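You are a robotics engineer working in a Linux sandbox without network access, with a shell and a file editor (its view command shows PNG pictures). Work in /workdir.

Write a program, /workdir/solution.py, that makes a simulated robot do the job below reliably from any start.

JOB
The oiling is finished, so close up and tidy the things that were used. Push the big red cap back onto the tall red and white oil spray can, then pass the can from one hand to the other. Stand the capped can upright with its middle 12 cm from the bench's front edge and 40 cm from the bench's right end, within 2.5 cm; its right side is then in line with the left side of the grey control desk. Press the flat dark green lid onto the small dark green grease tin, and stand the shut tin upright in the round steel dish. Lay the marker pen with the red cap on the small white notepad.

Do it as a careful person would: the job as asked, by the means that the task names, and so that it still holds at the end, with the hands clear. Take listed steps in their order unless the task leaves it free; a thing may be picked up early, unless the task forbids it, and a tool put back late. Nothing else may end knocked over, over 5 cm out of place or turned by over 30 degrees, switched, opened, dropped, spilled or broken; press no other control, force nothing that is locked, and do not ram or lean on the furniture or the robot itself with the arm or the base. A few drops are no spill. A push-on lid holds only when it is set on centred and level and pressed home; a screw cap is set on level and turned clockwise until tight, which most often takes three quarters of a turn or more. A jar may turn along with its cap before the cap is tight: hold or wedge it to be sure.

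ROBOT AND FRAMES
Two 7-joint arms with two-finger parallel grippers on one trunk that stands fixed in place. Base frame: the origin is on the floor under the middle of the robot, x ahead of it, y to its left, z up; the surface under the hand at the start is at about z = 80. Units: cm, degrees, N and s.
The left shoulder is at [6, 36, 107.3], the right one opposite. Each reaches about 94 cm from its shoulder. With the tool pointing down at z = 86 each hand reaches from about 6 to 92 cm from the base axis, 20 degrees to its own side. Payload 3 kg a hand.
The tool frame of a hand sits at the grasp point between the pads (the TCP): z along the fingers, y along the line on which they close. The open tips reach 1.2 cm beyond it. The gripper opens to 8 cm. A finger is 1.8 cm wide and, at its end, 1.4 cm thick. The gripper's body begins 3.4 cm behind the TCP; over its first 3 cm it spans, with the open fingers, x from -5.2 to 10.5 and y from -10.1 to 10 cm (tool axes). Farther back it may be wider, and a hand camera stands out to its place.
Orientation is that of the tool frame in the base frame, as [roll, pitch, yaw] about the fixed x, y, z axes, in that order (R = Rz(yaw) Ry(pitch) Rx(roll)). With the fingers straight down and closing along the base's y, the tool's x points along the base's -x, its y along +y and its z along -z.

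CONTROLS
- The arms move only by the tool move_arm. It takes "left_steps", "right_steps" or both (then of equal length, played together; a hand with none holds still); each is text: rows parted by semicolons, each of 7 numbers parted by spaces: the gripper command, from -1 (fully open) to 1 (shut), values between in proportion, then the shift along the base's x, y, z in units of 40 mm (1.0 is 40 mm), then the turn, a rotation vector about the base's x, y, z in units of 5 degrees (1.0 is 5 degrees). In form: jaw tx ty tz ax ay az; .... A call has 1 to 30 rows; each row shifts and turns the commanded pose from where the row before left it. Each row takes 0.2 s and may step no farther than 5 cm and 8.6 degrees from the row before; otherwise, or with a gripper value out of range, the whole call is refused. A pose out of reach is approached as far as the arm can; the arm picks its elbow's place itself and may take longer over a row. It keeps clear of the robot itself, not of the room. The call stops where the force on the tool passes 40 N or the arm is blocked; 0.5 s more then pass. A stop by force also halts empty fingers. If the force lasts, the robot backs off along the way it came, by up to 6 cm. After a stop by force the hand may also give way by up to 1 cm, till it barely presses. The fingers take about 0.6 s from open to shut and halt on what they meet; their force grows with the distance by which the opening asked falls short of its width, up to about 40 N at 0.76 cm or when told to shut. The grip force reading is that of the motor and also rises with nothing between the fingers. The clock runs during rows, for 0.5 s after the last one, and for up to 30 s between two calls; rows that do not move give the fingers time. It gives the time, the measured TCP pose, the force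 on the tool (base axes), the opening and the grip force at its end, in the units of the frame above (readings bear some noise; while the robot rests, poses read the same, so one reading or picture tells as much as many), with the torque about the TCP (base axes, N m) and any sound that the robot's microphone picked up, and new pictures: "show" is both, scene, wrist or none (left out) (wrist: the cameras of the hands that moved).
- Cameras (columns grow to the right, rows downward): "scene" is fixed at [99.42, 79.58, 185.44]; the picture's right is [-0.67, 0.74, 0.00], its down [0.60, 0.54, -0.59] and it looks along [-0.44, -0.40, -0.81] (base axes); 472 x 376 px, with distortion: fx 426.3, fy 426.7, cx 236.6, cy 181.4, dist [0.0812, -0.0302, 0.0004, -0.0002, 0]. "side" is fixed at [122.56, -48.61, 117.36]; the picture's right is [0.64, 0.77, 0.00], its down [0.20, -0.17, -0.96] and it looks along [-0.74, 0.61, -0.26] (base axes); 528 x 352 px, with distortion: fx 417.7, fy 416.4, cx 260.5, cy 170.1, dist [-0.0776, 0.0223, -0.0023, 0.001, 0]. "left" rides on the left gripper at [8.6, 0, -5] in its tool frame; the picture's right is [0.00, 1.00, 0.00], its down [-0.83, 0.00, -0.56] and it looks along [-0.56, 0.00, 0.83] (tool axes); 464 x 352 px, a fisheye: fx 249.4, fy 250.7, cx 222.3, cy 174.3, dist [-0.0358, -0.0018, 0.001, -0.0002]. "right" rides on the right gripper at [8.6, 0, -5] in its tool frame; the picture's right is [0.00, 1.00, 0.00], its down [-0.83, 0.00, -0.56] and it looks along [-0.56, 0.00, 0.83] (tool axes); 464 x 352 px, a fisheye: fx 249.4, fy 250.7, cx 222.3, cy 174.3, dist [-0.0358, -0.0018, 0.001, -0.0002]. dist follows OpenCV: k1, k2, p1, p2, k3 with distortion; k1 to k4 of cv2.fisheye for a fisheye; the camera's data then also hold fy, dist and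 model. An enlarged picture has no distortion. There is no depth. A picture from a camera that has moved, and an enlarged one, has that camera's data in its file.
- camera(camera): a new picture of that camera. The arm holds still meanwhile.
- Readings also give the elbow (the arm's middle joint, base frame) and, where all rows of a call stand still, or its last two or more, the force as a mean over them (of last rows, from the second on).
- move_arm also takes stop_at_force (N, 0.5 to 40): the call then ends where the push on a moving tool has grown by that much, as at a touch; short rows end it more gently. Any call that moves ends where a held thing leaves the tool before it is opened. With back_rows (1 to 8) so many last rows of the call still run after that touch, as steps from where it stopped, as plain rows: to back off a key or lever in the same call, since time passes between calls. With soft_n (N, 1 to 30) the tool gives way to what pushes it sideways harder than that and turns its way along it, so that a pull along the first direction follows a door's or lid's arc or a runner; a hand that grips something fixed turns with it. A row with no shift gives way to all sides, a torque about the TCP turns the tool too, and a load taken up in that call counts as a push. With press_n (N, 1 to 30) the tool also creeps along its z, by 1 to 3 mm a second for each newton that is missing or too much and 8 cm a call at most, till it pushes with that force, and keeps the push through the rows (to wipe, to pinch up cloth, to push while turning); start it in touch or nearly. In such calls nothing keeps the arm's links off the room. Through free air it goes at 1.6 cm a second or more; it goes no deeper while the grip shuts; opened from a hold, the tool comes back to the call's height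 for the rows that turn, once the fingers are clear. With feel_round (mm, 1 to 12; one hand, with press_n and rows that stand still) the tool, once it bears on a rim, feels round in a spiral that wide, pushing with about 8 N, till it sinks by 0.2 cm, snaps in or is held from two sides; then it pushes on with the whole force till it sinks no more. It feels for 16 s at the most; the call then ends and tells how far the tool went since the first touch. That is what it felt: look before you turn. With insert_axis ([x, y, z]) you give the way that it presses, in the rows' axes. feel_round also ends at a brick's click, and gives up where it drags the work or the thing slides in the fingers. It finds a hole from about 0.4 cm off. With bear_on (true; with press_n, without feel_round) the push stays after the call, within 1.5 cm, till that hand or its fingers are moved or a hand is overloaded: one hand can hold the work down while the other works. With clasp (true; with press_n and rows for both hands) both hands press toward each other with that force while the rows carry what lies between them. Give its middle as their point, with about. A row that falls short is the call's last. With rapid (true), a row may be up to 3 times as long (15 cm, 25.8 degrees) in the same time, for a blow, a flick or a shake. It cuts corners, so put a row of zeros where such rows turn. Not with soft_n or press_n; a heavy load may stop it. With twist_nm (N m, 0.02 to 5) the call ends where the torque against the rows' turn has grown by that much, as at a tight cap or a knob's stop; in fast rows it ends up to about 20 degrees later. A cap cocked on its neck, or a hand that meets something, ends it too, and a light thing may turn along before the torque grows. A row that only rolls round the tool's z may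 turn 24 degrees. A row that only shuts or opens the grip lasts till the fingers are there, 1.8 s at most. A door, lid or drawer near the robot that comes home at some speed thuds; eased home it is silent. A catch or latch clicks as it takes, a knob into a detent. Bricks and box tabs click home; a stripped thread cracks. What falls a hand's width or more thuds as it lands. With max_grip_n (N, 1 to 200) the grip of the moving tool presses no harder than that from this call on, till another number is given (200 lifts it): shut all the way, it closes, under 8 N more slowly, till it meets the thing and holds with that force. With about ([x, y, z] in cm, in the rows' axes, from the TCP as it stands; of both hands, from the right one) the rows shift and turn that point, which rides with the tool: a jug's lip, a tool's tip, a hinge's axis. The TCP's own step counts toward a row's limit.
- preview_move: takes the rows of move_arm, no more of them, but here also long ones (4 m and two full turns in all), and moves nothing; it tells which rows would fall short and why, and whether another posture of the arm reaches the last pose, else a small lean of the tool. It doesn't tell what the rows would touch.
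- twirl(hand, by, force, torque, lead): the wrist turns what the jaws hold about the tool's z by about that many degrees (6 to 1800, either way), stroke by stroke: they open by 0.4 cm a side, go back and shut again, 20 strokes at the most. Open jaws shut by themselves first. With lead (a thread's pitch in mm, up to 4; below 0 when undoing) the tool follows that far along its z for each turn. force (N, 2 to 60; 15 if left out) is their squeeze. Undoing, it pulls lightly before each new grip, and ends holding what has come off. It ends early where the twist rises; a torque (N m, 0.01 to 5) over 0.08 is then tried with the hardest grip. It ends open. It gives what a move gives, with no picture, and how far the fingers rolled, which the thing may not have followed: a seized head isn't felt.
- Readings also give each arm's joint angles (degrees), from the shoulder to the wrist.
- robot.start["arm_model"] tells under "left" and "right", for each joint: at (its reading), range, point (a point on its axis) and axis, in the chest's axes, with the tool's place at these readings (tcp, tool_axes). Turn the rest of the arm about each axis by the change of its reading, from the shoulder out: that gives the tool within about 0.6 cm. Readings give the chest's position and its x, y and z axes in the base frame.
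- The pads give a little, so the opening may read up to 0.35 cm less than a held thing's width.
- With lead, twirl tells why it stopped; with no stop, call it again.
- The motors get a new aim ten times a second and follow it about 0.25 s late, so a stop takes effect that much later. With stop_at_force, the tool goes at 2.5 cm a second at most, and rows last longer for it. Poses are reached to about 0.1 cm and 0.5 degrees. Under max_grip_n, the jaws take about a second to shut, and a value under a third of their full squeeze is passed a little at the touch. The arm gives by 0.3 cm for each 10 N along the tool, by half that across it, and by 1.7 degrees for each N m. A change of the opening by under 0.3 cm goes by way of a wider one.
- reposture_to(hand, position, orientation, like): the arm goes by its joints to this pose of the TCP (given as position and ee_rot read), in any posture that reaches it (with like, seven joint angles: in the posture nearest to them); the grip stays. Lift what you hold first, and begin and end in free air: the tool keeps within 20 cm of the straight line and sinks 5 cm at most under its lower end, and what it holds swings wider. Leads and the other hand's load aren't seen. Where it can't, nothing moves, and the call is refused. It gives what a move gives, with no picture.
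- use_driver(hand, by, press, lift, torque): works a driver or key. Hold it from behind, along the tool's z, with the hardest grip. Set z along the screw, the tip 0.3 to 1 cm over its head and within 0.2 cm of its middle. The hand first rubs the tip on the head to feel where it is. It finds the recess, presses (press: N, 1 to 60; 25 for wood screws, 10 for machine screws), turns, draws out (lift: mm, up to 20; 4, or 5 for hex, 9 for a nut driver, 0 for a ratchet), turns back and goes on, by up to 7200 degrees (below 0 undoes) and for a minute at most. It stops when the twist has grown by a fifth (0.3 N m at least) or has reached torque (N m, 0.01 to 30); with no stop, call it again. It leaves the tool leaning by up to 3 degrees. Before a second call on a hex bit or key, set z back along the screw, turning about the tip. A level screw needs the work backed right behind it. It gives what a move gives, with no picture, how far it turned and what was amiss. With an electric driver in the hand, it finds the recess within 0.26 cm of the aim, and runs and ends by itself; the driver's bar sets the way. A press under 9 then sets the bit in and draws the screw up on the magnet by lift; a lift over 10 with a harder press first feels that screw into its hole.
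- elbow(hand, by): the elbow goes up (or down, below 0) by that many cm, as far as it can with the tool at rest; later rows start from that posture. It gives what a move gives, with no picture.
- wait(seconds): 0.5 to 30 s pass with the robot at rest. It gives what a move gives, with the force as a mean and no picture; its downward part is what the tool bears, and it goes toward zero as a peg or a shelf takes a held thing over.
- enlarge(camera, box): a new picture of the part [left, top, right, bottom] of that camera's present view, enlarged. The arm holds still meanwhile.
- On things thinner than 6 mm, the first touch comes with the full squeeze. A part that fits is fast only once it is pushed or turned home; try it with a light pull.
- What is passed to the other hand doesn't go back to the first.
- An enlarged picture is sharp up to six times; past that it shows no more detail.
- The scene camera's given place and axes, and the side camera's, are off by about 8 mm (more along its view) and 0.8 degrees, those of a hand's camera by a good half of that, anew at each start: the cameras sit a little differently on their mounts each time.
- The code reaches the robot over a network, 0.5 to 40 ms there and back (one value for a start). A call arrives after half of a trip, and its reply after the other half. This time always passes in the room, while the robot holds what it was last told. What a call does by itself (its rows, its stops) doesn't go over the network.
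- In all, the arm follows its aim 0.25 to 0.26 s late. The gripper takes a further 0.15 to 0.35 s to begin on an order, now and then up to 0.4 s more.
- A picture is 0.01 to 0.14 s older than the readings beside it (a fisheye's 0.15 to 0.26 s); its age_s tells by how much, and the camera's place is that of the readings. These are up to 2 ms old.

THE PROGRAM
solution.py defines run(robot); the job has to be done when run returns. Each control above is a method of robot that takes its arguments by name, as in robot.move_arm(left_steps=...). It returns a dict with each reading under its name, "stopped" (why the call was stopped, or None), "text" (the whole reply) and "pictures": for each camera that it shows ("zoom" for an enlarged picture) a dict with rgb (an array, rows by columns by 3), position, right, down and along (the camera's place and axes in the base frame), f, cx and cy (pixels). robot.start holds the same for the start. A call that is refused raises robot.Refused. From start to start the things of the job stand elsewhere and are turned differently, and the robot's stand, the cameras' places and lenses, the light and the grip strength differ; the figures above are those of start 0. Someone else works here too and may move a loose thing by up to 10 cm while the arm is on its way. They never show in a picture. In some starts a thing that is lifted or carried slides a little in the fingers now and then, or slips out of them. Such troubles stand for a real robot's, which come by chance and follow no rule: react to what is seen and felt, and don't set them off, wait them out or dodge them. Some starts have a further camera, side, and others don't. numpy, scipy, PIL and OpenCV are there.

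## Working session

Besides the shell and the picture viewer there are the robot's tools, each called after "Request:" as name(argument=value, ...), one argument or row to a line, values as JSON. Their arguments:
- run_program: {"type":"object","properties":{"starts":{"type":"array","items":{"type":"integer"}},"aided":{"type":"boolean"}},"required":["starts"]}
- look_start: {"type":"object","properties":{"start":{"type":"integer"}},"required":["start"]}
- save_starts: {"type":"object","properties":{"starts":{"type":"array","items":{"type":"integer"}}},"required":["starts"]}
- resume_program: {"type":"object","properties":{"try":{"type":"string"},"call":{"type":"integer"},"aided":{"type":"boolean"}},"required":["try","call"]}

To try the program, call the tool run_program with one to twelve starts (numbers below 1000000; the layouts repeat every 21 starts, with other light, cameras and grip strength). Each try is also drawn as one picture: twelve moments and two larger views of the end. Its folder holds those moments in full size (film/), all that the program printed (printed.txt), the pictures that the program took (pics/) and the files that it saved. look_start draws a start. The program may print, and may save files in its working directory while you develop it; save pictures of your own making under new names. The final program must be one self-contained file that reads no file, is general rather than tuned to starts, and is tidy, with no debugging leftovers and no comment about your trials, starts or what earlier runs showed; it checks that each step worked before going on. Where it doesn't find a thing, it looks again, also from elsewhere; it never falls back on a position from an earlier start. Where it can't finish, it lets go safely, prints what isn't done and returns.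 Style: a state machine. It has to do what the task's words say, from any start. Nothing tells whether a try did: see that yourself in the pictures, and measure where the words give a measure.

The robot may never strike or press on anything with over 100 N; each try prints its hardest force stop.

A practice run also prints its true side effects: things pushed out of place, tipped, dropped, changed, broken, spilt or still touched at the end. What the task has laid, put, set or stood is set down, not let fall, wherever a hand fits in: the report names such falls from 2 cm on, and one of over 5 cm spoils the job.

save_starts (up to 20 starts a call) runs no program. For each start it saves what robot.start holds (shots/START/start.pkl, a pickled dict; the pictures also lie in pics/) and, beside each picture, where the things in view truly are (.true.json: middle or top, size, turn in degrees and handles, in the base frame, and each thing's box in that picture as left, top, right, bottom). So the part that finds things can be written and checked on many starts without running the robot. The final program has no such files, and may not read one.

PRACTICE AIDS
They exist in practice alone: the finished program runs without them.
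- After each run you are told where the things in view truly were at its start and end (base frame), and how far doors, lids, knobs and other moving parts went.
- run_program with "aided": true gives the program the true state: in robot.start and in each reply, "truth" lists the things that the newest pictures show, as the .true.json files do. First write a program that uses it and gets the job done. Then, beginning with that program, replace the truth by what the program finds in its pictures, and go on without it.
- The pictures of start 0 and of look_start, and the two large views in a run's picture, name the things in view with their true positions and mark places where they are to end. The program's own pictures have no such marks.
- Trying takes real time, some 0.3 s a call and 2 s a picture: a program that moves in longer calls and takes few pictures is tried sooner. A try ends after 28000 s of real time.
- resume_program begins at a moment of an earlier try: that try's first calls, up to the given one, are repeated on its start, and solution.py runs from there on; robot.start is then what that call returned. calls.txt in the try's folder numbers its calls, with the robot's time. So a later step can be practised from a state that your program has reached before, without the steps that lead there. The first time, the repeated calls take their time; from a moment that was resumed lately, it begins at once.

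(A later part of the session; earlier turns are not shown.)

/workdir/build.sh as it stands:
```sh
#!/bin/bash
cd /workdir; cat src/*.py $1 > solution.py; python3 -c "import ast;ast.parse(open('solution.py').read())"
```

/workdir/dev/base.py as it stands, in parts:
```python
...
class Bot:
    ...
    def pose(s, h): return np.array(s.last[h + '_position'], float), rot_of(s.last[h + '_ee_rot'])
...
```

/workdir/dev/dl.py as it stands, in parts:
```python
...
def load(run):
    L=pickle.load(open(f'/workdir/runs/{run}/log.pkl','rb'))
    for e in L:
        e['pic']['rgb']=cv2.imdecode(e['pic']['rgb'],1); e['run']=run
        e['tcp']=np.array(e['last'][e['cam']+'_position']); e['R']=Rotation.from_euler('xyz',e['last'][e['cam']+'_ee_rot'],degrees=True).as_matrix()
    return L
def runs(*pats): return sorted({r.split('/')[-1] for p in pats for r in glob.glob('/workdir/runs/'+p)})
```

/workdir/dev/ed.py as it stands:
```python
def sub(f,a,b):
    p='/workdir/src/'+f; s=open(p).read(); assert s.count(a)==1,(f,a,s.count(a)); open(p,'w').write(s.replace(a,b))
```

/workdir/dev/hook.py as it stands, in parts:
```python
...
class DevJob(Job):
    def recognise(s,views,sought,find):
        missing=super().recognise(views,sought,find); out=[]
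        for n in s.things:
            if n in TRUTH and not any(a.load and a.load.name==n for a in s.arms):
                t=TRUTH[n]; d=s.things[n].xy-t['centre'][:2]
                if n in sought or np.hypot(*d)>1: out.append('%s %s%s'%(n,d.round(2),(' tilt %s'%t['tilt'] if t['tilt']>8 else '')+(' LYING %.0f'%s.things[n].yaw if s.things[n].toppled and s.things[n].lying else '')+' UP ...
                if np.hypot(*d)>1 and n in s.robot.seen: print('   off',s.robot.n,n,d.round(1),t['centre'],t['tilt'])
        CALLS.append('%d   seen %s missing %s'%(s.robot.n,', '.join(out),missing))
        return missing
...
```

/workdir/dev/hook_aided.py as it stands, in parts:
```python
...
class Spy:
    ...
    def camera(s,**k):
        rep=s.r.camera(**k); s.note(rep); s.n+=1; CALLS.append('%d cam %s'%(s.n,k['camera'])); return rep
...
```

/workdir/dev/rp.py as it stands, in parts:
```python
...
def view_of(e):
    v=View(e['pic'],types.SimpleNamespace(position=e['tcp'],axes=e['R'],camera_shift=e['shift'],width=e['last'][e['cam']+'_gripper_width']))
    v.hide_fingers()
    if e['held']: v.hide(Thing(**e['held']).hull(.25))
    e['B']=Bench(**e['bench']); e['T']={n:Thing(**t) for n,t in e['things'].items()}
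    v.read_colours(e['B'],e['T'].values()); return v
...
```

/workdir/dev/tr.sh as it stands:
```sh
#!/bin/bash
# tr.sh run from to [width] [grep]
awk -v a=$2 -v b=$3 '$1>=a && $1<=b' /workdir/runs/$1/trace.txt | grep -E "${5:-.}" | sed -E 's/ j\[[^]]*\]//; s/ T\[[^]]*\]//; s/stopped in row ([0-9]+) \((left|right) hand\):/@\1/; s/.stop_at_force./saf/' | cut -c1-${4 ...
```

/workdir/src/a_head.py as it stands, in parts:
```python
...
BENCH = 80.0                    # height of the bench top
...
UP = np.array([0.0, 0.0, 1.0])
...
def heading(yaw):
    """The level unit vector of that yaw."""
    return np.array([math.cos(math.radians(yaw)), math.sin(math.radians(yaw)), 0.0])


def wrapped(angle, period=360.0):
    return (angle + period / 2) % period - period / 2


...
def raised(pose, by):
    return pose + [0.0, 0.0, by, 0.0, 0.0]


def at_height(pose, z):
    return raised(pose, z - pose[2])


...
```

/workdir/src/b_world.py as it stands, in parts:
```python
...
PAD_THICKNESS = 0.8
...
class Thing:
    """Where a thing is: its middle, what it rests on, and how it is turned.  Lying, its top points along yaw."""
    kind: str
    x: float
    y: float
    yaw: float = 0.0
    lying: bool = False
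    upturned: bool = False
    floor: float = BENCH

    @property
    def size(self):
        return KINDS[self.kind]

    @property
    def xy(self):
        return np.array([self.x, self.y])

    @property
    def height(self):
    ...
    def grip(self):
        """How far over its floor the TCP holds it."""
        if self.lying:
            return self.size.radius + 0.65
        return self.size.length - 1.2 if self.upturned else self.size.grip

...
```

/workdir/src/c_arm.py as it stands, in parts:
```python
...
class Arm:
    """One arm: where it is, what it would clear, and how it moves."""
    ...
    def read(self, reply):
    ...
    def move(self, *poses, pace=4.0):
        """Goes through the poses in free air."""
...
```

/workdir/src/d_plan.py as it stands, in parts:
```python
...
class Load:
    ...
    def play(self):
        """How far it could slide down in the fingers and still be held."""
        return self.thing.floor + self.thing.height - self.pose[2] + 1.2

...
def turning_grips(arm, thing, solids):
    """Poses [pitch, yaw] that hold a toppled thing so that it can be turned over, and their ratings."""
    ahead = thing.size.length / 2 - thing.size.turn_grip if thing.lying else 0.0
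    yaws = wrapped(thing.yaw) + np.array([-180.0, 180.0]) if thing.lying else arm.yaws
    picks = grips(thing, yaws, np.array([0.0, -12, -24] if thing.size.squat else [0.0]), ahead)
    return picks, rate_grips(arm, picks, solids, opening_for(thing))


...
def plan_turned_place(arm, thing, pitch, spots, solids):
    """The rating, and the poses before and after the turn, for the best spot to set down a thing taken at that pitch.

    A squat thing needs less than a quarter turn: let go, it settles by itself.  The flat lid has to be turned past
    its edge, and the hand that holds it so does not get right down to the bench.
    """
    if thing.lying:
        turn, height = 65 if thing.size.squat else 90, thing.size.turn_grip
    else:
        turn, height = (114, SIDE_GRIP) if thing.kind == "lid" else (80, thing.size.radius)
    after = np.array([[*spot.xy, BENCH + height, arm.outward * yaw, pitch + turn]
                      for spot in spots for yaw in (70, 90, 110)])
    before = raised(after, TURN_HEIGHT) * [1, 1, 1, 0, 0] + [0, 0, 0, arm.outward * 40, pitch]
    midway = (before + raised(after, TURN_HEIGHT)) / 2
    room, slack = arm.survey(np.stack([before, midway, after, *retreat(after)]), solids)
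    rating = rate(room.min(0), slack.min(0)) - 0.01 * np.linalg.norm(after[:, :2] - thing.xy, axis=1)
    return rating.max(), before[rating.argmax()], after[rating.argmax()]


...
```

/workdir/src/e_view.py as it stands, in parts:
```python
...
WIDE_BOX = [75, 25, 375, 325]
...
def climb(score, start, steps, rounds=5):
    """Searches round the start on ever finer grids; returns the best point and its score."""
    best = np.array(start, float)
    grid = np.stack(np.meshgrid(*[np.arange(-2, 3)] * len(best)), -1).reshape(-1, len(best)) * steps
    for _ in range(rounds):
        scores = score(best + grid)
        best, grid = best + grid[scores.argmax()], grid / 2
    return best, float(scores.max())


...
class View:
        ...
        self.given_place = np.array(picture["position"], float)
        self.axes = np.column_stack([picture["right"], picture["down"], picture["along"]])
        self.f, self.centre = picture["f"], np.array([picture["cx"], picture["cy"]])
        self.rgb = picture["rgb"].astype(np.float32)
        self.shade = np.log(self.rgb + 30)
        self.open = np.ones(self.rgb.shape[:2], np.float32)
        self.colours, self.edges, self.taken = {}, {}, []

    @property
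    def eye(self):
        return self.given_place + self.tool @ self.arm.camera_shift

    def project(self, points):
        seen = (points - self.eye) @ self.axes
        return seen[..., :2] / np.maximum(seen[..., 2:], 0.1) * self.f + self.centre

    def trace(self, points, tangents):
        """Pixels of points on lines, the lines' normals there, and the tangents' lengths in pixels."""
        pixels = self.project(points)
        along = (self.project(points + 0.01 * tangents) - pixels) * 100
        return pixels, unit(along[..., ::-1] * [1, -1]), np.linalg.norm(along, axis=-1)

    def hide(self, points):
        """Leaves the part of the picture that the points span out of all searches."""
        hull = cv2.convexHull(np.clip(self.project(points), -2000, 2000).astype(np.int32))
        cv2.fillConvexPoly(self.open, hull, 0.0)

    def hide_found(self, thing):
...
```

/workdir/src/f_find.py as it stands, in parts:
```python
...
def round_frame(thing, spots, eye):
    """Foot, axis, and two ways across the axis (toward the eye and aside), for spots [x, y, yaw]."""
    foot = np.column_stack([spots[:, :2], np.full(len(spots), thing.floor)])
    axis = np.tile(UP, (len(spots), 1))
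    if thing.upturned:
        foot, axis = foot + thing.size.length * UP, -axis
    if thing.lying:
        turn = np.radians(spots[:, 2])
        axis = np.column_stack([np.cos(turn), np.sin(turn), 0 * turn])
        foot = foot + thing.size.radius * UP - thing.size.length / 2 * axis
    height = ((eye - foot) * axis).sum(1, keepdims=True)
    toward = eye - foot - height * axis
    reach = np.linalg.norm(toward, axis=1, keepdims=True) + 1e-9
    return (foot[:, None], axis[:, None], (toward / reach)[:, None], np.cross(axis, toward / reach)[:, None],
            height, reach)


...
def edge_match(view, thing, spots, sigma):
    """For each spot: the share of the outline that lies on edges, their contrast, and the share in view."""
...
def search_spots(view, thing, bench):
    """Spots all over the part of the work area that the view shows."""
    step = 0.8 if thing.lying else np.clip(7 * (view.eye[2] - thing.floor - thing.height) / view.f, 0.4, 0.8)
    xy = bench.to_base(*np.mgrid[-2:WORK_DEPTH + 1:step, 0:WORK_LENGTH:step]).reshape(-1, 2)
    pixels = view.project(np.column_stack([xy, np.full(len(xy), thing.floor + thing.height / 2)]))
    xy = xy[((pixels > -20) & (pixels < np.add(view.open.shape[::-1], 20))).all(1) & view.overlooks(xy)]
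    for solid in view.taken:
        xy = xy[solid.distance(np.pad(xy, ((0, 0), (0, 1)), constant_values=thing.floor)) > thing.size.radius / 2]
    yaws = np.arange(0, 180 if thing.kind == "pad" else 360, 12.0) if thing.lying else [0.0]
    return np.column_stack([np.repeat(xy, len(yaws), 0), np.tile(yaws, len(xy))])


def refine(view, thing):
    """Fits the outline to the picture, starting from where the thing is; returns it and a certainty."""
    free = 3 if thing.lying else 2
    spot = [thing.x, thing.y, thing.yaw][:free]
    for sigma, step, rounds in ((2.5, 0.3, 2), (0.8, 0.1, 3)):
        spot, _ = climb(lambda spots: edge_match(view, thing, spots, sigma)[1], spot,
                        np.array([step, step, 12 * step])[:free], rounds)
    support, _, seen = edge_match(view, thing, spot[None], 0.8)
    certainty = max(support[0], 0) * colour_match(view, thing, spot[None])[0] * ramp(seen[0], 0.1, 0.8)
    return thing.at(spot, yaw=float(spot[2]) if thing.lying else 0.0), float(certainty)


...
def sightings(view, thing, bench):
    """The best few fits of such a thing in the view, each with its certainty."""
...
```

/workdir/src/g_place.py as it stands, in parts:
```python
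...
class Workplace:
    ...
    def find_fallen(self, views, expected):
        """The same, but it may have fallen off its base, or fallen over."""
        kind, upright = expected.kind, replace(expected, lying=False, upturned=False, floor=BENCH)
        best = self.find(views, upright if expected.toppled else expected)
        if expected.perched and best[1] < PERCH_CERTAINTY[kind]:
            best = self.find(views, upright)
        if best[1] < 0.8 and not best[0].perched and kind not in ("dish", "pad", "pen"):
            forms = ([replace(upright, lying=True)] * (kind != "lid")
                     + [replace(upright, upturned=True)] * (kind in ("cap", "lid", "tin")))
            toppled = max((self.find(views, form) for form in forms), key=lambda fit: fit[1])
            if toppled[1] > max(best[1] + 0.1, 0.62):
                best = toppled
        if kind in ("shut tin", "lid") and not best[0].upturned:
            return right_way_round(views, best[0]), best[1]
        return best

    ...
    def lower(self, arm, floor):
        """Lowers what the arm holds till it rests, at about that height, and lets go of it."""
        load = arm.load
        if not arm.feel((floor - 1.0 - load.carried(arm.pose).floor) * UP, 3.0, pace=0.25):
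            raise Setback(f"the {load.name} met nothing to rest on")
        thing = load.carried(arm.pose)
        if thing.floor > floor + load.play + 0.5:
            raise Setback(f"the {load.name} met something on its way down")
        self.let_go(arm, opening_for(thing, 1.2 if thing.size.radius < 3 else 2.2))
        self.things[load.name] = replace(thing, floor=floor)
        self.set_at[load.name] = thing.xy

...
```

View /workdir/dev/a.png

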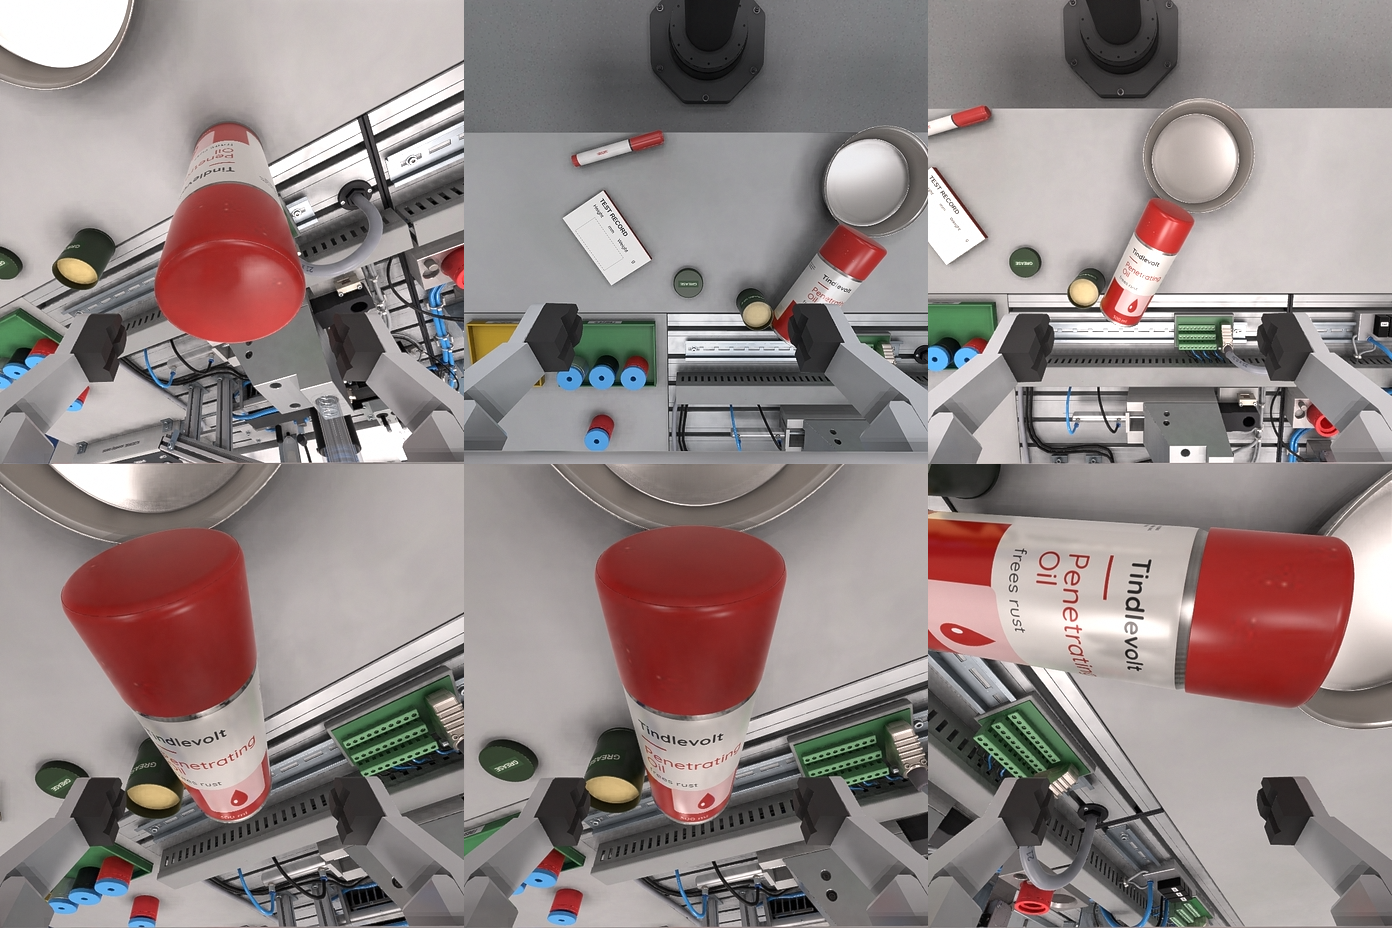

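```bash
cd /workdir && grep -n "climb(\|spots\[:, \|thing.x, thing.y, thing.yaw\|\.height\|\.grip\b" src/*.py | cut -c1-170
```

```text
src/b_world.py:87:        return self.size.length - 1.2 if self.upturned else self.size.grip
src/b_world.py:119:        top, radius = self.floor + self.height, self.size.radius
src/b_world.py:136:        return np.vstack([foot - margin * UP, foot + (self.height + margin) * UP])
src/d_plan.py:42:        return self.thing.floor + self.thing.height - self.pose[2] + 1.2
src/d_plan.py:50:        return level + self.thing.height + 1.2
src/d_plan.py:83:    heights = thing.floor + np.maximum(thing.grip, tips + 0.15)
src/d_plan.py:213:                        * min(1.0, (solid.top - BENCH) * max(thing.height, 4) / 20) for solid in solids], 0)
src/d_plan.py:226:        heights = load.height_over(BENCH + CARRY_HEIGHT) + np.r_[0:7:1.0, 7:28:1.5]
src/e_view.py:8:def climb(score, start, steps, rounds=5):
src/e_view.py:148:    return climb(lambda shifts: score(shifts, fine), shifts[score(shifts, coarse).argmax()], 0.05)
src/f_find.py:34:    foot = np.column_stack([spots[:, :2], np.full(len(spots), thing.floor)])
src/f_find.py:39:        turn = np.radians(spots[:, 2])
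src/f_find.py:50:    turn = np.radians(spots[:, 2:3])
src/f_find.py:53:    return np.dstack([spots[:, :1] + c * u - s * v, spots[:, 1:2] + s * u + c * v,
src/f_find.py:131:    step = 0.8 if thing.lying else np.clip(7 * (view.eye[2] - thing.floor - thing.height) / view.f, 0.4, 0.8)
src/f_find.py:133:    pixels = view.project(np.column_stack([xy, np.full(len(xy), thing.floor + thing.height / 2)]))
src/f_find.py:144:    spot = [thing.x, thing.y, thing.yaw][:free]
src/f_find.py:146:        spot, _ = climb(lambda spots: edge_match(view, thing, spots, sigma)[1], spot,
src/f_find.py:155:    _, _, seen = edge_match(view, thing, np.array([[thing.x, thing.y, thing.yaw]]), 0.8)
src/f_find.py:176:        score[np.linalg.norm(spots[:, :2] - spot[:2], axis=1) < 2] = 0
src/f_find.py:182:    drop = view.eye[2] - thing.height / 2
src/f_find.py:192:        foot, axis, toward, aside, _, _ = round_frame(thing, np.array([[thing.x, thing.y, thing.yaw]]), view.eye)
src/f_find.py:224:        return climb(score, spots[score(spots).argmax()], 0.02, 3)
src/f_find.py:227:    rim, rim_contrast = fit(tin, tin.floor + tin.height, 2.2, 1)
src/f_find.py:246:    corner, quality = climb(score, corners[score(corners).argmax()], [0.2, 0.2, 0.6])
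src/g_place.py:198:            arm, over = transfer.arm, max(planned.height - planned.grip, 0.0) + 2.2
src/g_place.py:217:            if arm.position[2] > pose[2] + min(0.8, planned.height / 2):
src/g_place.py:252:        arm.move(at_height(arm.pose, thing.floor + thing.height + 5.5), pace=2.0)
src/g_place.py:263:        self.travel(arm, at_height(place, arm.load.height_over(target.floor + CARRY_HEIGHT)))
src/h_job.py:298:            self.travel(arm, at_height(place, arm.load.height_over(base.floor + base.height + 1.2)))
src/h_job.py:326:        rim = tin.floor + tin.height
```

```bash
cd /workdir && python3 - <<'E'
exec(open('/workdir/dev/ed.py').read())
sub('b_world.py','''    """Where a thing is: its middle, what it rests on, and how it is turned.  Lying, its top points along yaw."""
''','''    """Where a thing is: its middle, what it rests on, and how it is turned.

    Lying, its top points along yaw, and upward by slope if that end is propped up on something.
    """
''')
sub('b_world.py','''    floor: float = BENCH

''','''    floor: float = BENCH
    slope: float = 0.0

''')
sub('b_world.py','''    @property
    def height(self):
        if self.kind == "pad":
            return PAD_THICKNESS
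        return 2 * self.size.radius if self.lying else self.size.length
''','''    @property
    def spot(self):
        return np.array([self.x, self.y, self.yaw, self.slope])

    @property
    def height(self):
        if self.kind == "pad":
            return PAD_THICKNESS
        if self.lying:
            return 2 * self.size.radius + self.size.length * abs(math.sin(math.radians(self.slope)))
        return self.size.length
''')
sub('b_world.py','''            return self.size.radius + 0.65
''','''            return self.height / 2 + 0.65
''')
sub('e_view.py','''    grid = np.stack(np.meshgrid(*[np.arange(-2, 3)] * len(best)), -1).reshape(-1, len(best)) * steps
''','''    ticks = [np.unique(np.arange(-2, 3) * step) for step in np.broadcast_to(steps, best.shape)]
    grid = np.stack(np.meshgrid(*ticks), -1).reshape(-1, len(best))
''')
sub('f_find.py','for spots [x, y, yaw]."""','for spots [x, y, yaw, slope]."""')
sub('f_find.py','''        turn = np.radians(spots[:, 2])
        axis = np.column_stack([np.cos(turn), np.sin(turn), 0 * turn])
        foot = foot + thing.size.radius * UP - thing.size.length / 2 * axis
''','''        turn, slope = np.radians(spots[:, 2:].T)
        axis = np.column_stack([np.cos(turn) * np.cos(slope), np.sin(turn) * np.cos(slope), np.sin(slope)])
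        half = thing.size.length / 2 * axis
        foot = foot + (thing.size.radius + np.abs(half[:, 2:])) * UP - half
''')
sub('f_find.py','''    return np.column_stack([np.repeat(xy, len(yaws), 0), np.tile(yaws, len(xy))])
''','''    return np.hstack([np.repeat(xy, len(yaws), 0), np.tile([[yaw, thing.slope] for yaw in yaws], (len(xy), 1))])
''')
sub('f_find.py','''    free = 3 if thing.lying else 2
    spot = [thing.x, thing.y, thing.yaw][:free]
''','''    spot, free = thing.spot, np.array([1, 1, 12 * thing.lying, 16 * (thing.lying and "can" in thing.kind)])
''')
sub('f_find.py','''spots, sigma)[1], spot,
                        np.array([step, step, 12 * step])[:free], rounds)
''','''spots, sigma)[1], spot, step * free, rounds)
''')
sub('f_find.py','''yaw=float(spot[2]) if thing.lying else 0.0), float(certainty)''','''yaw=float(spot[2]), slope=float(spot[3])), float(certainty)''')
sub('f_find.py','''edge_match(view, thing, np.array([[thing.x, thing.y, thing.yaw]]), 0.8)''','''edge_match(view, thing, thing.spot[None], 0.8)''')
sub('f_find.py','''round_frame(thing, np.array([[thing.x, thing.y, thing.yaw]]), view.eye)''','''round_frame(thing, thing.spot[None], view.eye)''')
sub('g_place.py','''replace(expected, lying=False, upturned=False, floor=BENCH)''','''replace(expected, lying=False, upturned=False, floor=BENCH, slope=0.0)''')
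sub('g_place.py','''        self.things[load.name] = replace(thing, floor=floor)
''','''        self.things[load.name] = replace(thing, floor=floor, slope=0.0)
''')
sub('d_plan.py','''np.array([0.0, -12, -24] if thing.size.squat else [0.0])''','''np.array([0.0, -12, -24] if thing.size.squat else [thing.slope])''')
sub('d_plan.py','''        turn, height = 65 if thing.size.squat else 90, thing.size.turn_grip
''','''        turn, height = 65 if thing.size.squat else 90 - thing.slope, thing.size.turn_grip
''')
E
cat > dev/t5.py <<'E'
import sys; sys.argv=sys.argv[:1]
exec(open('/workdir/dev/rp.py').read().split("if __name__")[0])
for run in runs('02[4-9]_*','03*','04[0-4]*'):
    try: L=load(run)
    except Exception: continue
    k=0
    for e in L:
        t=e['truth'].get('can')
        if t and t['tilt']>60 and not e['held'] and k<8 and e['box']==WIDE_BOX:
            for d in e['things'].values(): 
                for x in list(d):
                    if x not in Thing.__dataclass_fields__: d.pop(x)
            try: v=view_of(e)
            except Exception as x: print(run,x); break
            S=sightings(v,Thing('capped can',0,0,lying=True),e['B'])
            if S:
                th,c=max(S,key=lambda s:s[1]); k+=1
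                ax=heading(th.yaw)[:2]*math.cos(math.radians(th.slope))
                print(run,e['n'],e['tag'][-20:],'true tilt',t['tilt'],'slope %.1f'%th.slope,'err',(th.xy-0.7*ax-t['centre'][:2]),'c %.2f'%c)
E
python3 dev/t5.py | awk '$NF>0.4' | head -60
```

```text
024_start4 172 survey/look_round true tilt 90 slope -4.4 err [-0.09  0.12] c 0.74
024_start4 177 survey/look_round true tilt 90 slope 0.0 err [ 0.15 -0.68] c 0.80
024_start4 188 survey/look_round true tilt 90 slope 0.0 err [ 0.01 -0.34] c 0.82
027_start6 132 survey/look_round true tilt 90 slope -0.0 err [ 0.55 -1.08] c 0.45
027_start6 135 survey/look_round true tilt 90 slope 0.0 err [ 0.23 -0.2 ] c 0.88
027_start6 139 survey/look_round true tilt 90 slope 0.0 err [ 0.09 -0.55] c 0.81
027_start6 148 over/pick/look_again true tilt 90 slope -0.8 err [-0.13 -0.02] c 0.85
027_start6 152 over/pick/look_again true tilt 90 slope -0.4 err [-0.11 -0.12] c 0.85
```

```bash
cd /workdir && cat > dev/res_can.py <<'E'

_init=DevJob.__init__
def _init2(s,robot):
    _init(s,robot); s.loose.remove('cap'); s.things['can']=Thing('capped can',74.6,23.2)
DevJob.__init__=_init2
_mb=DevJob.measure_bench
def _mb2(s):
    s.left.opening=8.0; s.left.move(at_height(s.left.pose,BENCH+32)); _mb(s)
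DevJob.measure_bench=_mb2
E
sed -i "s/+' UPTURNED'\*s.things\[n\].upturned/+(' slope %.0f'%s.things[n].slope if s.things[n].slope else '')+' UPTURNED'*s.things[n].upturned/" dev/hook.py && ./build.sh "dev/hook.py dev/res_can.py"
```

```text
(no output)
```

Request:
resume_program(
  try="046_start135",
  call=86,
  aided=true,
)

```text
start 135: the program ran to its end; ended at 536 s after 222 calls; force stops 0; side effects: none; picture: runs/047_start135/film.png
truly, at the start (base frame, cm): penetrating oil can middle [74.6, 23.2, 88.1], turned -75.0 degrees; front of the bench top [63.2, 35.0, 80.0], turned -90.0 degrees; grease tin middle [75.9, 4.6, 82.5], turned -75.0 degrees; parts dish top [56.5, 19.1, 81.4], turned 89.0 degrees; marker pen middle [51.6, -17.1, 80.9], turned 105.0 degrees; pad of test records middle [64.9, -19.4, 80.4], turned 33.0 degrees; steel parts dish middle [56.5, 19.1, 82.1], turned 89.0 degrees; grease tin lid middle [72.0, -7.0, 80.5], turned -90.0 degrees; end cap middle [86.5, -20.6, 82.9], turned -50.0 degrees; end cap middle [86.7, -25.7, 82.9], turned -10.0 degrees; lid middle [70.0, 35.0, 82.3], turned -90.0 degrees; end cap middle [86.7, -15.7, 82.9], turned -90.0 degrees; tray of finished cylinders middle [84.2, -20.5, 80.6], turned -90.0 degrees; finished cylinder middle [86.5, -20.6, 81.5], turned -50.0 degrees; finished cylinder middle [86.7, -25.7, 81.5], turned -10.0 degrees; finished cylinder middle [86.7, -15.7, 81.5], turned -90.0 degrees
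truly, at the end (base frame, cm): penetrating oil can middle [60.8, -4.8, 88.1], turned -86.0 degrees; front of the bench top [63.2, 35.0, 80.0], turned -90.0 degrees; grease tin middle [56.1, 18.9, 83.9], turned -90.0 degrees; parts dish top [56.5, 19.1, 81.4], turned 89.0 degrees; marker pen middle [65.4, -19.2, 81.7], turned 48.0 degrees; pad of test records middle [64.9, -19.4, 80.4], turned 33.0 degrees; grease tin lid middle [56.1, 18.9, 86.2], turned 14.0 degrees; steel parts dish middle [56.5, 19.1, 82.1], turned 89.0 degrees
truly, parts that move: spring feeder slide slides from 0 (shut) to 66 (open) mm: 0 at the start, 0 to 0 on the way, 0 at the end; cap pusher slides from 0 (shut) to 83 (open) mm: 0 at the start, 0 to 0 on the way, 0 at the end; upper coils slides from 0 (shut) to 8 (open) mm: 0 at the start, 0 to 0 on the way, 0 at the end
The job is done.
```

```bash
cd /workdir && dev/tr.sh 047_start135 25 85 170; cat dev/inject.py
```

```text
25 pic left survey/look_round
26 t164.0 survey/look_round/travel/move l n8  -> [66.19, 37.2, 113.25] [-179.9, -26.1, -179.9] w7.99 F[-0.6, -0.2, -0.3]  
27 t164.7 survey/look_round l n1  -> [66.2, 37.21, 113.24] [179.9, -26.1, -179.7] w7.99 F[0.05, -0.04, -0.11]  
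28 pic left survey/look_round
28   seen can [-0.47 -0.83] tilt 90 LYING 231, dish [0.19 0.03], pad [-0.28 -0.  ], tin [ 0.04 -0.24], pen [-0.36  0.03], lid [ 0.1  -0.22] missing []
29 t177.5 make_room/pick/travel/move l n11  -> [62.99, 6.58, 100.97] [179.8, 0.3, -128.6] w7.59 F[-0.1, 0.6, -0.6]  
30 t178.3 make_room/pick/travel/descend/move l n1  -> [62.99, 6.6, 100.98] [179.9, 0.2, -128.8] w7.59 F[-0.3, 0.5, 0.2]  
31 t182.4 make_room/pick/travel/descend/feel l n18 {saf: 5.0} -> [63.05, 6.58, 92.26] [179.9, 0.2, -128.8] w7.59 F[-0.5, 0.4, 0.2]  
32 t183.1 make_room/pick/look_again l n1  -> [63.06, 6.59, 92.29] [179.9, 0.2, -128.8] w7.59 F[0.1, -0.41, 0.0]  
33 pic left make_room/pick/look_again
33   seen can [-0.45 -0.6 ] tilt 90 LYING 231 missing []
34 t184.7 make_room/pick/descend/move l n1  -> [63.14, 6.79, 92.29] [179.9, 0.2, -128.8] w7.59 F[-0.4, 0.4, -0.4]  
35 t186.7 make_room/pick/descend/feel l n7 {saf: 5.0} -> [63.07, 6.81, 88.82] [179.9, 0.2, -128.8] w7.59 F[-0.2, 0.1, -0.4]  
36 t187.4 make_room/pick/look_again l n1  -> [63.06, 6.81, 88.83] [179.9, 0.2, -128.8] w7.59 F[-0.1, 0.03, -0.23]  
37 pic left make_room/pick/look_again
37   seen can [-0.45 -0.58] tilt 90 LYING 231 missing []
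38 t191.2 make_room/pick/feel l n14 {saf: 5.0} -> [63.04, 6.78, 83.87] [179.9, 0.2, -128.8] w7.59 F[0.2, 0.0, 0.5]  
39 t192.8 make_room/pick/close/set_opening l n1  -> [63.05, 6.78, 83.88] [179.9, 0.2, -129.2] w6.53 F[0.0, 0.01, 0.18]  
39   route can 5.9s (63 7 h0.0) (63 7 h0.0) (63 7 h4.5) (69 14 h4.5) (69 14 h4.5) (71 22 h4.5) (71 22 h4.5) (69 32 h4.5) (69 32 h4.5)
40 t203.9 make_room/put/travel/move l n23  -> [68.63, 31.58, 88.35] [179.9, 0.2, -89.7] w6.52 F[0.7, 0.4, -2.7]  
41 t207.2 make_room/put/set_down/lower/feel l n22 {saf: 3.0} -> [68.68, 31.57, 85.46] [179.8, 0.3, -89.7] w6.52 F[0.0, -0.2, -2.5] @14 touch 
42 t208.3 make_room/put/set_down/lower/let_go/set_opening l n1  -> [68.7, 31.6, 85.46] [179.9, 0.3, -89.7] w8.00 F[-0.1, -0.16, -0.62]  
43 t209.6 make_room/put/set_down/rise/move l n4  -> [68.67, 31.56, 92.1] [180.0, 0.3, -89.7] w8.00 F[-0.1, 0.1, -0.3]  
44 t210.4 make_room/put/set_down/rise/look_again l n1  -> [68.68, 31.56, 92.1] [180.0, 0.3, -89.7] w8.00 F[-0.21, 0.08, -0.17]  
45 pic left make_room/put/set_down/rise/look_again
45   seen can [-0.01 -0.82] tilt 90 LYING 270 missing []
46 t213.3 turn_over/pick/travel/move l n5  -> [68.65, 34.81, 101.04] [-179.8, -0.2, -90.3] w8.00 F[-0.1, -1.1, 0.0]  
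47 t214.1 turn_over/pick/travel/descend/move l n1  -> [68.65, 34.92, 101.04] [-179.8, -0.2, -90.2] w8.00 F[0.1, 0.6, -1.2]  
48 t218.2 turn_over/pick/travel/descend/feel l n18 {saf: 5.0} -> [68.7, 35.01, 92.19] [-179.8, -0.2, -90.2] w8.00 F[0.0, 0.2, -0.1]  
49 t218.9 turn_over/pick/look_again l n1  -> [68.69, 35.01, 92.17] [-179.8, -0.2, -90.2] w8.00 F[-0.04, 0.02, -0.14]  
50 pic left turn_over/pick/look_again
50   seen can [-0.04 -0.92] tilt 90 LYING 270 missing []
51 t220.2 turn_over/pick/descend/move l n1  -> [68.71, 34.92, 92.07] [-179.8, -0.2, -89.7] w8.00 F[0.6, 0.6, 0.1]  
52 t222.1 turn_over/pick/descend/feel l n7 {saf: 5.0} -> [68.69, 34.89, 88.78] [-179.8, -0.2, -89.7] w8.00 F[-0.5, 0.0, -0.3]  
53 t222.9 turn_over/pick/look_again l n1  -> [68.68, 34.9, 88.8] [-179.8, -0.2, -89.7] w8.00 F[-0.44, -0.22, 0.08]  
54 pic left turn_over/pick/look_again
54   seen can [-0.04 -0.92] tilt 90 LYING 270 missing []
55 t226.8 turn_over/pick/feel l n14 {saf: 5.0} -> [68.71, 34.9, 83.91] [-179.8, -0.2, -89.7] w8.00 F[-0.4, 0.7, -0.1]  
56 t227.9 turn_over/pick/close/set_opening l n1  -> [68.69, 34.89, 83.91] [-179.9, -0.1, -89.7] w6.49 F[-0.48, 0.08, 0.15]  
56   route can 5.3s (69 35 h0.0) (69 35 h0.0) (69 35 h4.5) (69 35 h4.5) (69 35 h9.6) (69 35 h9.6) (69 35 h9.6)
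57 t237.7 turn_over/travel/move l n19  -> [68.73, 35.22, 93.37] [-179.8, -0.3, -139.9] w6.50 F[0.3, -0.4, -2.8]  
58 t241.6 turn_over/move l n17  -> [68.82, 35.24, 93.26] [-55.3, -89.7, 165.4] w6.50 F[-0.1, 0.0, -2.8]  
59 t245.6 turn_over/lower/feel l n23 {saf: 3.0} -> [68.76, 35.21, 89.7] [-83.5, -89.8, -166.5] w6.50 F[1.0, -0.2, -3.4] @17 touch 
60 t246.6 turn_over/lower/let_go/set_opening l n1  -> [68.77, 35.2, 89.73] [-83.6, -89.7, -166.4] w8.02 F[-0.14, -0.08, -1.14]  
61 t248.1 turn_over/withdraw/move l n5  -> [66.41, 41.72, 90.26] [33.5, -89.7, 76.6] w8.02 F[0.4, 0.0, 0.1]  
62 t249.6 turn_over/withdraw/move l n5  -> [63.58, 49.18, 104.26] [72.7, -89.7, 37.4] w8.02 F[-0.3, -0.4, -0.3]  
63 t254.8 survey/look_round/travel/park/move l n23  -> [41.96, 45.9, 109.96] [-179.7, -0.2, 179.8] w8.02 F[-0.2, 0.6, -0.4]  
64 t255.7 elbow l [-1.77, 28.13, 138.0] -> [-1.77, 28.13, 138.0] [41.98, 45.93, 109.98] [-179.7, -0.2, -180.0] None 
65 t258.8 survey/look_round/travel/move r n9  -> [62.12, -31.04, 113.49] [179.9, -26.0, -179.8] w7.97 F[-1.3, 0.1, 0.5]  
66 t260.3 survey/look_round r n1  -> [62.19, -30.9, 113.33] [179.9, -26.0, -179.8] w7.97 F[-0.11, -0.17, -0.08]  
67 pic right survey/look_round
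68 t262.8 survey/look_round/travel/move r n9  -> [62.32, -6.95, 113.37] [-179.9, -25.9, -179.9] w7.97 F[-0.6, -0.2, 0.5]  
69 t263.5 survey/look_round r n1  -> [62.32, -6.93, 113.34] [179.9, -26.0, -179.8] w7.97 F[0.06, -0.07, 0.05]  
70 pic right survey/look_round
71 t267.0 survey/look_round/travel/park/move r n14  -> [42.02, -46.06, 110.08] [179.7, 0.0, -179.7] w7.97 F[1.1, -0.7, -1.0]  
72 t268.1 elbow r [-4.94, -39.7, 137.9] -> [-4.33, -35.79, 138.2] [42.06, -46.05, 110.13] [179.9, -0.1, -179.8] None {'right hand out of reach, approached as far as the a
73 t271.4 survey/look_round/travel/move l n13  -> [66.29, 13.3, 113.28] [179.7, -26.1, -179.7] w8.02 F[0.4, 1.0, -0.4]  
74 t272.1 survey/look_round l n1  -> [66.27, 13.18, 113.33] [179.7, -26.2, -179.8] w8.02 F[-0.51, -0.37, 0.24]  
75 pic left survey/look_round
76 t274.4 survey/look_round/travel/move l n8  -> [66.22, 37.21, 113.34] [179.9, -26.2, 180.0] w8.02 F[0.9, -1.0, -0.3]  
77 t275.1 survey/look_round l n1  -> [66.22, 37.22, 113.3] [179.7, -26.2, -179.8] w8.02 F[-0.18, 0.0, 0.02]  
78 pic left survey/look_round
78   seen can [0.21 0.55], dish [0.12 0.01], pad [-0.26 -0.  ], tin [-0.36 -0.06], pen [-0.36 -0.05], lid [ 0.1  -0.22] missing []
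79 t290.8 pass_can/pick/travel/move l n8  -> [69.19, 35.08, 103.21] [179.9, -0.3, 150.2] w8.02 F[0.5, -0.8, 0.0]  
80 t291.6 pass_can/pick/look_again l n1  -> [69.2, 35.08, 103.23] [179.9, -0.2, 150.3] w8.02 F[-0.02, 0.28, 0.03]  
81 pic left pass_can/pick/look_again
81   seen can [ 0.03 -0.05] missing []
82 t292.5 pass_can/pick/descend/move l n1  -> [69.05, 34.52, 103.16] [179.9, -0.2, 150.3] w8.02 F[-0.2, 0.2, -0.3]  
83 t294.4 pass_can/pick/descend/feel l n7 {saf: 5.0} -> [68.99, 34.55, 99.83] [180.0, -0.2, 150.3] w8.02 F[0.6, -0.8, -0.9]  
84 t295.1 pass_can/pick/look_again l n1  -> [68.98, 34.54, 99.83] [179.9, -0.2, 150.3] w8.02 F[-0.02, -0.13, -0.36]  
85 pic left pass_can/pick/look_again
85   seen can [-0.04 -0.03] missing []

# ======================= fault injection (development only) =======================
import random
INJECT=dict(lid=3)      # drops per thing, each at a random share of its route
_mv=Spy.move_arm
_play=Arm.play
def _inj_play(arm,steps,**o):
    s=arm.robot
    if not hasattr(s,'due'): s.rnd=random.Random(time.time_ns()); s.due=dict(INJECT)
    w=where()
    if arm.load and not o and 'travel' in w and 'put_back' not in w and s.due.get(arm.load.name) and len(steps)>6:
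        n=arm.load.name; s.due[n]-=1; i=s.rnd.randint(len(steps)//4,len(steps)-1); h=arm.side
        rows=[[1.0,*(st[:3]/4),*(st[3:]/5)] for st in steps]; rows=(rows+[[1.0]+[0]*6]*3)[:i+3]; rows=[list(r) for r in rows]
        for r in rows[i:]: r[0]=max(-1,1-(arm.width+0.8)/4)
        rows+=[[1.0]+[0]*6]*4; k=max(0,len(rows)-24)
        for part in [rows[a:min(a+24,k)] for a in range(0,k,24)]+[rows[k:]]:
            rep=arm.read(s.move_arm(**{h+'_steps':'; '.join(' '.join('%.4f'%v for v in r) for r in part)}))
        arm.aim=arm.position,arm.axes; z=arm.position[2]-arm.load.pose[2]; arm.load=None
        print('   inject',n,'call',s.n,'at',rep[h+'_position'],'h %.1f'%z)
        raise Setback('injected drop')
    return _play(arm,steps,**o)
Arm.play=_inj_play
_lr=DevJob.look_round
def _look_round(s):
    try: _lr(s)
    finally:
        for n in INJECT:
            if n in TRUTH and s.robot.n>40: print('      ',n,TRUTH[n]['centre'],'tilt',TRUTH[n]['tilt'])
DevJob.look_round=_look_round
```

```bash
cd /workdir && for r in 016_start8:83 021_start44:120 029_start2:93 029_start7:109 034_start0:79 039_start11:164; do n=${r#*:}; echo == $r; dev/tr.sh ${r%:*} $((n-1)) $((n+1)) 250 | cut -c1-250; python3 - <<E
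import pickle
L=pickle.load(open('runs/${r%:*}/log.pkl','rb'))
for e in L:
    if e['n']>$n and 'can' in e['truth']: print('    ->',e['truth']['can']['centre'],e['truth']['can']['tilt']); break
E
done
```

```text
== 016_start8:83
82 t152.7 cap_can/close/set_opening l n1  -> [70.3, 19.19, 94.91] [-180.0, 0.5, 164.7] w6.49 F[0.03, 0.26, 0.06]  
82   route can 1.0s (70 19 h0.0) (70 19 h0.0) (70 19 h4.5) (56 -5 h4.5) (56 -5 h4.5)
83 t157.4 pass_can/travel/move l n19  -> [60.65, 2.95, 99.17] [179.9, 0.4, 101.6] w0.00 F[0.4, -1.2, -0.4] @16 the held thing left the tool 
84 t158.1 recover/recover/free_hands l n1  -> [60.76, 3.18, 99.13] [179.9, 0.4, 101.8] w0.00 F[-0.25, 0.0, 0.02]  
    -> [65.0, 10.9, 88.1] 0
== 021_start44:120
119 t203.6 pass_can/pick/close/set_opening l n1  -> [74.39, 24.23, 95.15] [-179.7, 0.0, 150.2] w6.51 F[0.31, 0.51, -0.13]  
119   route can 0.8s (74 24 h0.0) (74 24 h0.0) (74 24 h4.2) (73 12 h4.2) (73 12 h10.2) (72 10 h10.2) (72 10 h10.2) (67 5 h10.2) (67 5 h4.2) (61 -0 h4.2) (61 -0 h4.2)
120 t206.7 pass_can/travel/move l n30  -> [73.76, 21.07, 99.37] [-179.9, -0.1, 140.5] w0.88 F[1.2, -0.4, -0.6] @10 the held thing left the tool 
121 t207.5 draw_back/draw_back/halt l n1  -> [73.7, 21.12, 99.43] [180.0, -0.1, 140.6] w0.00 F[-0.18, -0.05, -0.16]  
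    -> [74.0, 23.9, 88.1] 0
== 029_start2:93
92 t153.2 pass_can/pick/close/set_opening l n1  -> [74.46, 24.11, 95.11] [-180.0, 0.0, 150.0] w6.51 F[0.04, 0.21, 0.04]  
92   route can 1.4s (74 24 h0.0) (74 24 h0.0) (74 24 h4.3) (74 14 h4.3) (74 14 h4.3) (72 12 h4.3) (72 12 h10.3) (69 6 h10.3) (69 6 h10.3) (67 4 h10.3) (67 4 h9.3) (66 4 h9.3) (66 4 h4.3) (61 -0 h4.3) (61 -0 h4.3)
93 t158.0 pass_can/travel/move l n24  -> [73.57, 13.93, 99.25] [179.9, -0.2, 119.7] w0.00 F[0.0, -0.7, -0.1] @15 the held thing left the tool 
94 t158.8 draw_back/draw_back/halt l n1  -> [73.57, 13.98, 99.28] [179.9, -0.2, 119.8] w0.00 F[0.09, -0.12, 0.12]  
    -> [73.0, 20.2, 88.1] 0
== 029_start7:109
108 t188.9 pass_can/pick/close/set_opening l n1  -> [76.15, 20.23, 95.16] [-180.0, 0.1, 150.2] w6.53 F[-0.09, 0.33, -0.11]  
108   route can 1.4s (76 20 h0.0) (76 20 h0.0) (76 20 h4.2) (71 12 h4.2) (71 12 h4.2) (68 2 h4.2) (68 2 h4.2) (61 -5 h4.2) (61 -5 h4.2)
109 t192.7 pass_can/travel/move l n23  -> [74.22, 17.17, 99.52] [179.9, 0.3, 142.6] w0.00 F[-0.1, 0.0, -0.5] @10 the held thing left the tool 
110 t193.4 draw_back/draw_back/halt l n1  -> [74.28, 17.22, 99.54] [179.8, 0.3, 142.6] w0.00 F[-0.44, 0.07, 0.14]  
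    -> [75.7, 19.6, 88.1] 0
== 034_start0:79
78 t104.6 pass_can/pick/close/set_opening l n1  -> [66.12, 22.82, 95.25] [179.9, 0.3, 150.2] w6.57 F[0.31, 0.33, -0.04]  
78   route can 1.1s (66 23 h0.0) (66 23 h0.0) (66 23 h4.1) (65 13 h4.1) (65 13 h4.1) (64 12 h4.1) (64 12 h9.1) (64 11 h9.1) (64 11 h10.1) (62 5 h10.1) (62 5 h9.1) (61 4 h9.1) (61 4 h4.1) (56 -5 h4.1) (56 -5 h4.1)
79 t109.7 pass_can/travel/move l n24  -> [64.24, 11.79, 101.19] [179.7, 0.6, 112.6] w0.00 F[-1.3, -0.1, 0.6] @18 the held thing left the tool 
80 t110.4 draw_back/draw_back/halt l n1  -> [64.26, 11.81, 101.04] [179.8, 0.5, 112.6] w0.00 F[-0.27, 0.17, -0.03]  
    -> [64.4, 12.6, 88.1] 0
== 039_start11:164
163 t324.0 pass_can/pick/close/set_opening l n1  -> [76.4, 22.94, 95.22] [179.9, 0.0, 150.2] w6.48 F[-0.25, -0.24, 0.24]  
163   route can 4.9s (76 23 h0.0) (76 23 h0.0) (76 23 h4.2) (76 19 h4.2) (76 19 h9.2) (76 12 h9.2) (76 12 h9.2) (73 3 h9.2) (73 3 h9.2) (71 1 h9.2) (71 1 h4.2) (66 -5 h4.2) (66 -5 h4.2)
164 t331.5 pass_can/travel/move l n24  -> [76.24, 19.12, 99.32] [-180.0, 0.0, 144.1] w0.01 F[0.8, 0.5, -1.0] @11 the held thing left the tool 
165 t332.2 draw_back/draw_back/halt l n1  -> [76.24, 19.12, 99.37] [-180.0, 0.1, 144.1] w0.01 F[-0.03, -0.16, 0.2]  
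    -> [76.3, 23.0, 88.1] 0
```

```bash
cd /workdir && for r in $(ls -d runs/0{3[2-9],4?}_start{9,30,51,72,114} 2>/dev/null); do echo $r; grep -A1 "route can" $r/trace.txt 2>/dev/null | head -3 | cut -c1-260; done; echo; grep -h "route can" runs/039_*/trace.txt runs/044_*/trace.txt | cut -c1-230; python3 - <<'E'
import json
for n in ('092','107'):
    print(json.load(open(f'/workdir/runs/046_start135/pics/{n}_zoom.json'))['position'])
E
```

```text
runs/039_start9
86   route can 7.1s (75 23 h0.0) (75 23 h0.0) (75 23 h4.3) (61 -5 h4.3) (61 -5 h4.3)
87 t126.6 pass_can/travel/move l n22  -> [61.16, -5.15, 99.68] [179.9, -0.5, 89.9] w6.49 F[-0.1, 0.6, -2.4] T[-0.02, -0.02, -0.05] j[17, 31, 24, 89, -14, 63, -45]  
runs/041_start9
86   route can 3.5s (75 23 h0.0) (75 23 h0.0) (75 23 h4.2) (61 -5 h4.2) (61 -5 h4.2)
87 t121.5 pass_can/travel/move l n22  -> [60.96, -4.79, 99.39] [-179.9, 0.0, 90.1] w6.47 F[-0.4, -1.3, -4.1] T[0.01, 0.01, 0.02] j[17, 30, 24, 91, -13, 62, -46]  

104   route can 6.6s (76 18 h0.0) (76 18 h0.0) (76 18 h4.2) (79 7 h4.2) (79 7 h4.2) (68 0 h4.2) (68 0 h4.2) (66 -10 h4.2) (66 -10 h4.2)
106   route can 7.1s (70 29 h0.0) (70 29 h0.0) (70 29 h4.1) (74 17 h4.1) (74 17 h4.1) (72 11 h4.1) (72 11 h10.1) (71 7 h10.1) (71 7 h10.1) (65 3 h10.1) (65 3 h4.1) (61 -0 h4.1) (61 -0 h4.1)
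163   route can 4.9s (76 23 h0.0) (76 23 h0.0) (76 23 h4.2) (76 19 h4.2) (76 19 h9.2) (76 12 h9.2) (76 12 h9.2) (73 3 h9.2) (73 3 h9.2) (71 1 h9.2) (71 1 h4.2) (66 -5 h4.2) (66 -5 h4.2)
196   route can 6.7s (76 23 h0.0) (76 23 h0.0) (76 23 h4.3) (76 19 h4.3) (76 19 h9.3) (76 12 h9.3) (76 12 h9.3) (73 3 h9.3) (73 3 h9.3) (71 1 h9.3) (71 1 h4.3) (66 -5 h4.3) (66 -5 h4.3)
105   route can 6.8s (76 25 h0.0) (76 25 h0.0) (76 25 h4.2) (61 0 h4.2) (61 0 h4.2)
102   route can 5.1s (66 28 h0.0) (66 28 h0.0) (66 28 h4.3) (65 18 h4.3) (65 18 h4.3) (56 10 h4.3) (56 10 h4.3) (56 -0 h4.3) (56 -0 h4.3)
106   route can 7.9s (80 24 h0.0) (80 24 h0.0) (80 24 h4.2) (80 17 h4.2) (80 17 h10.2) (79 12 h10.2) (79 12 h10.2) (77 4 h10.2) (77 4 h4.2) (76 2 h4.2) (76 2 h4.2) (66 -5 h4.2) (66 -5 h4.2)
84   route can 6.9s (72 23 h0.0) (72 23 h0.0) (72 23 h4.2) (70 13 h4.2) (70 13 h4.2) (67 3 h4.2) (67 3 h4.2) (61 -5 h4.2) (61 -5 h4.2)
99   route can 7.3s (81 29 h0.0) (81 29 h0.0) (81 29 h4.2) (73 21 h4.2) (73 21 h4.2) (71 10 h4.2) (71 10 h4.2) (66 0 h4.2) (66 0 h4.2)
135   route can 4.3s (74 24 h0.0) (74 24 h0.0) (74 24 h4.2) (73 14 h4.2) (73 14 h4.2) (72 12 h4.2) (72 12 h10.2) (69 6 h10.2) (69 6 h10.2) (67 4 h10.2) (67 4 h4.2) (61 -0 h4.2) (61 -0 h4.2)
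82   route can 6.6s (66 18 h0.0) (66 18 h0.0) (66 18 h4.2) (65 8 h4.2) (65 8 h4.2) (63 -2 h4.2) (63 -2 h4.2) (56 -10 h4.2) (56 -10 h4.2)
81   route can 6.5s (69 27 h0.0) (69 27 h0.0) (69 27 h4.2) (63 19 h4.2) (63 19 h4.2) (62 18 h4.2) (62 18 h9.2) (59 15 h9.2) (59 15 h4.2) (55 12 h4.2) (55 12 h4.2) (56 0 h4.2) (56 0 h4.2)
86   route can 7.1s (75 23 h0.0) (75 23 h0.0) (75 23 h4.3) (61 -5 h4.3) (61 -5 h4.3)
570   route can 5.2s (76 25 h0.0) (76 25 h0.0) (76 25 h4.2) (61 0 h4.2) (61 0 h4.2)
240   route can 5.5s (80 24 h0.0) (80 24 h0.0) (80 24 h4.3) (80 17 h4.3) (80 17 h10.3) (79 12 h10.3) (79 12 h10.3) (77 4 h10.3) (77 4 h4.3) (76 2 h4.3) (76 2 h4.3) (66 -5 h4.3) (66 -5 h4.3)
212   route can 4.5s (74 24 h0.0) (74 24 h0.0) (74 24 h4.2) (73 14 h4.2) (73 14 h4.2) (72 12 h4.2) (72 12 h10.2) (69 6 h10.2) (69 6 h10.2) (67 4 h10.2) (67 4 h4.2) (61 -0 h4.2) (61 -0 h4.2)
163   route can 4.6s (73 24 h0.0) (73 24 h0.0) (73 24 h4.2) (71 14 h4.2) (71 14 h4.2) (67 4 h4.2) (67 4 h4.2) (62 -5 h4.2) (62 -5 h4.2)
[67.28, 27.31, 104.82]
[56.82, -30.88, 121.52]
```

```bash
cd /workdir && cat > dev/exp_can.py <<'E'

PACE=2.0
def run(robot):
    arm=Arm(robot,'left'); arm.opening=0.0; arm.pose[3]=wrapped(arm.pose[3]-150)+150
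    print(arm.pose,arm.width,robot.start['t'])
    a=raised(arm.pose,4.3); b=np.array([61,-5,a[2],90,0.])
    steps=np.vstack([arm.steps([a],2.0),np.zeros((1,6))])
    n=int(np.ceil(np.linalg.norm((b-a)[:3])/PACE))
    steps=np.vstack([steps,np.tile(np.r_[(b-a)[:3]/n,0,0,(b-a)[3]/n],(n,1))])
    rep=arm.play(steps)
    print(rep['t'],rep['stopped'],rep['left_position'],rep['left_gripper_width'],rep.get('heard'))
    for k in range(3):
        r=robot.camera(camera='left')
        print(r.get('t'),[(t['centre'],t['tilt']) for t in r['truth'] if 'oil can' in t['name']])
        robot.wait(seconds=0.5)
E
./build.sh dev/exp_can.py
```

```text
(no output)
```

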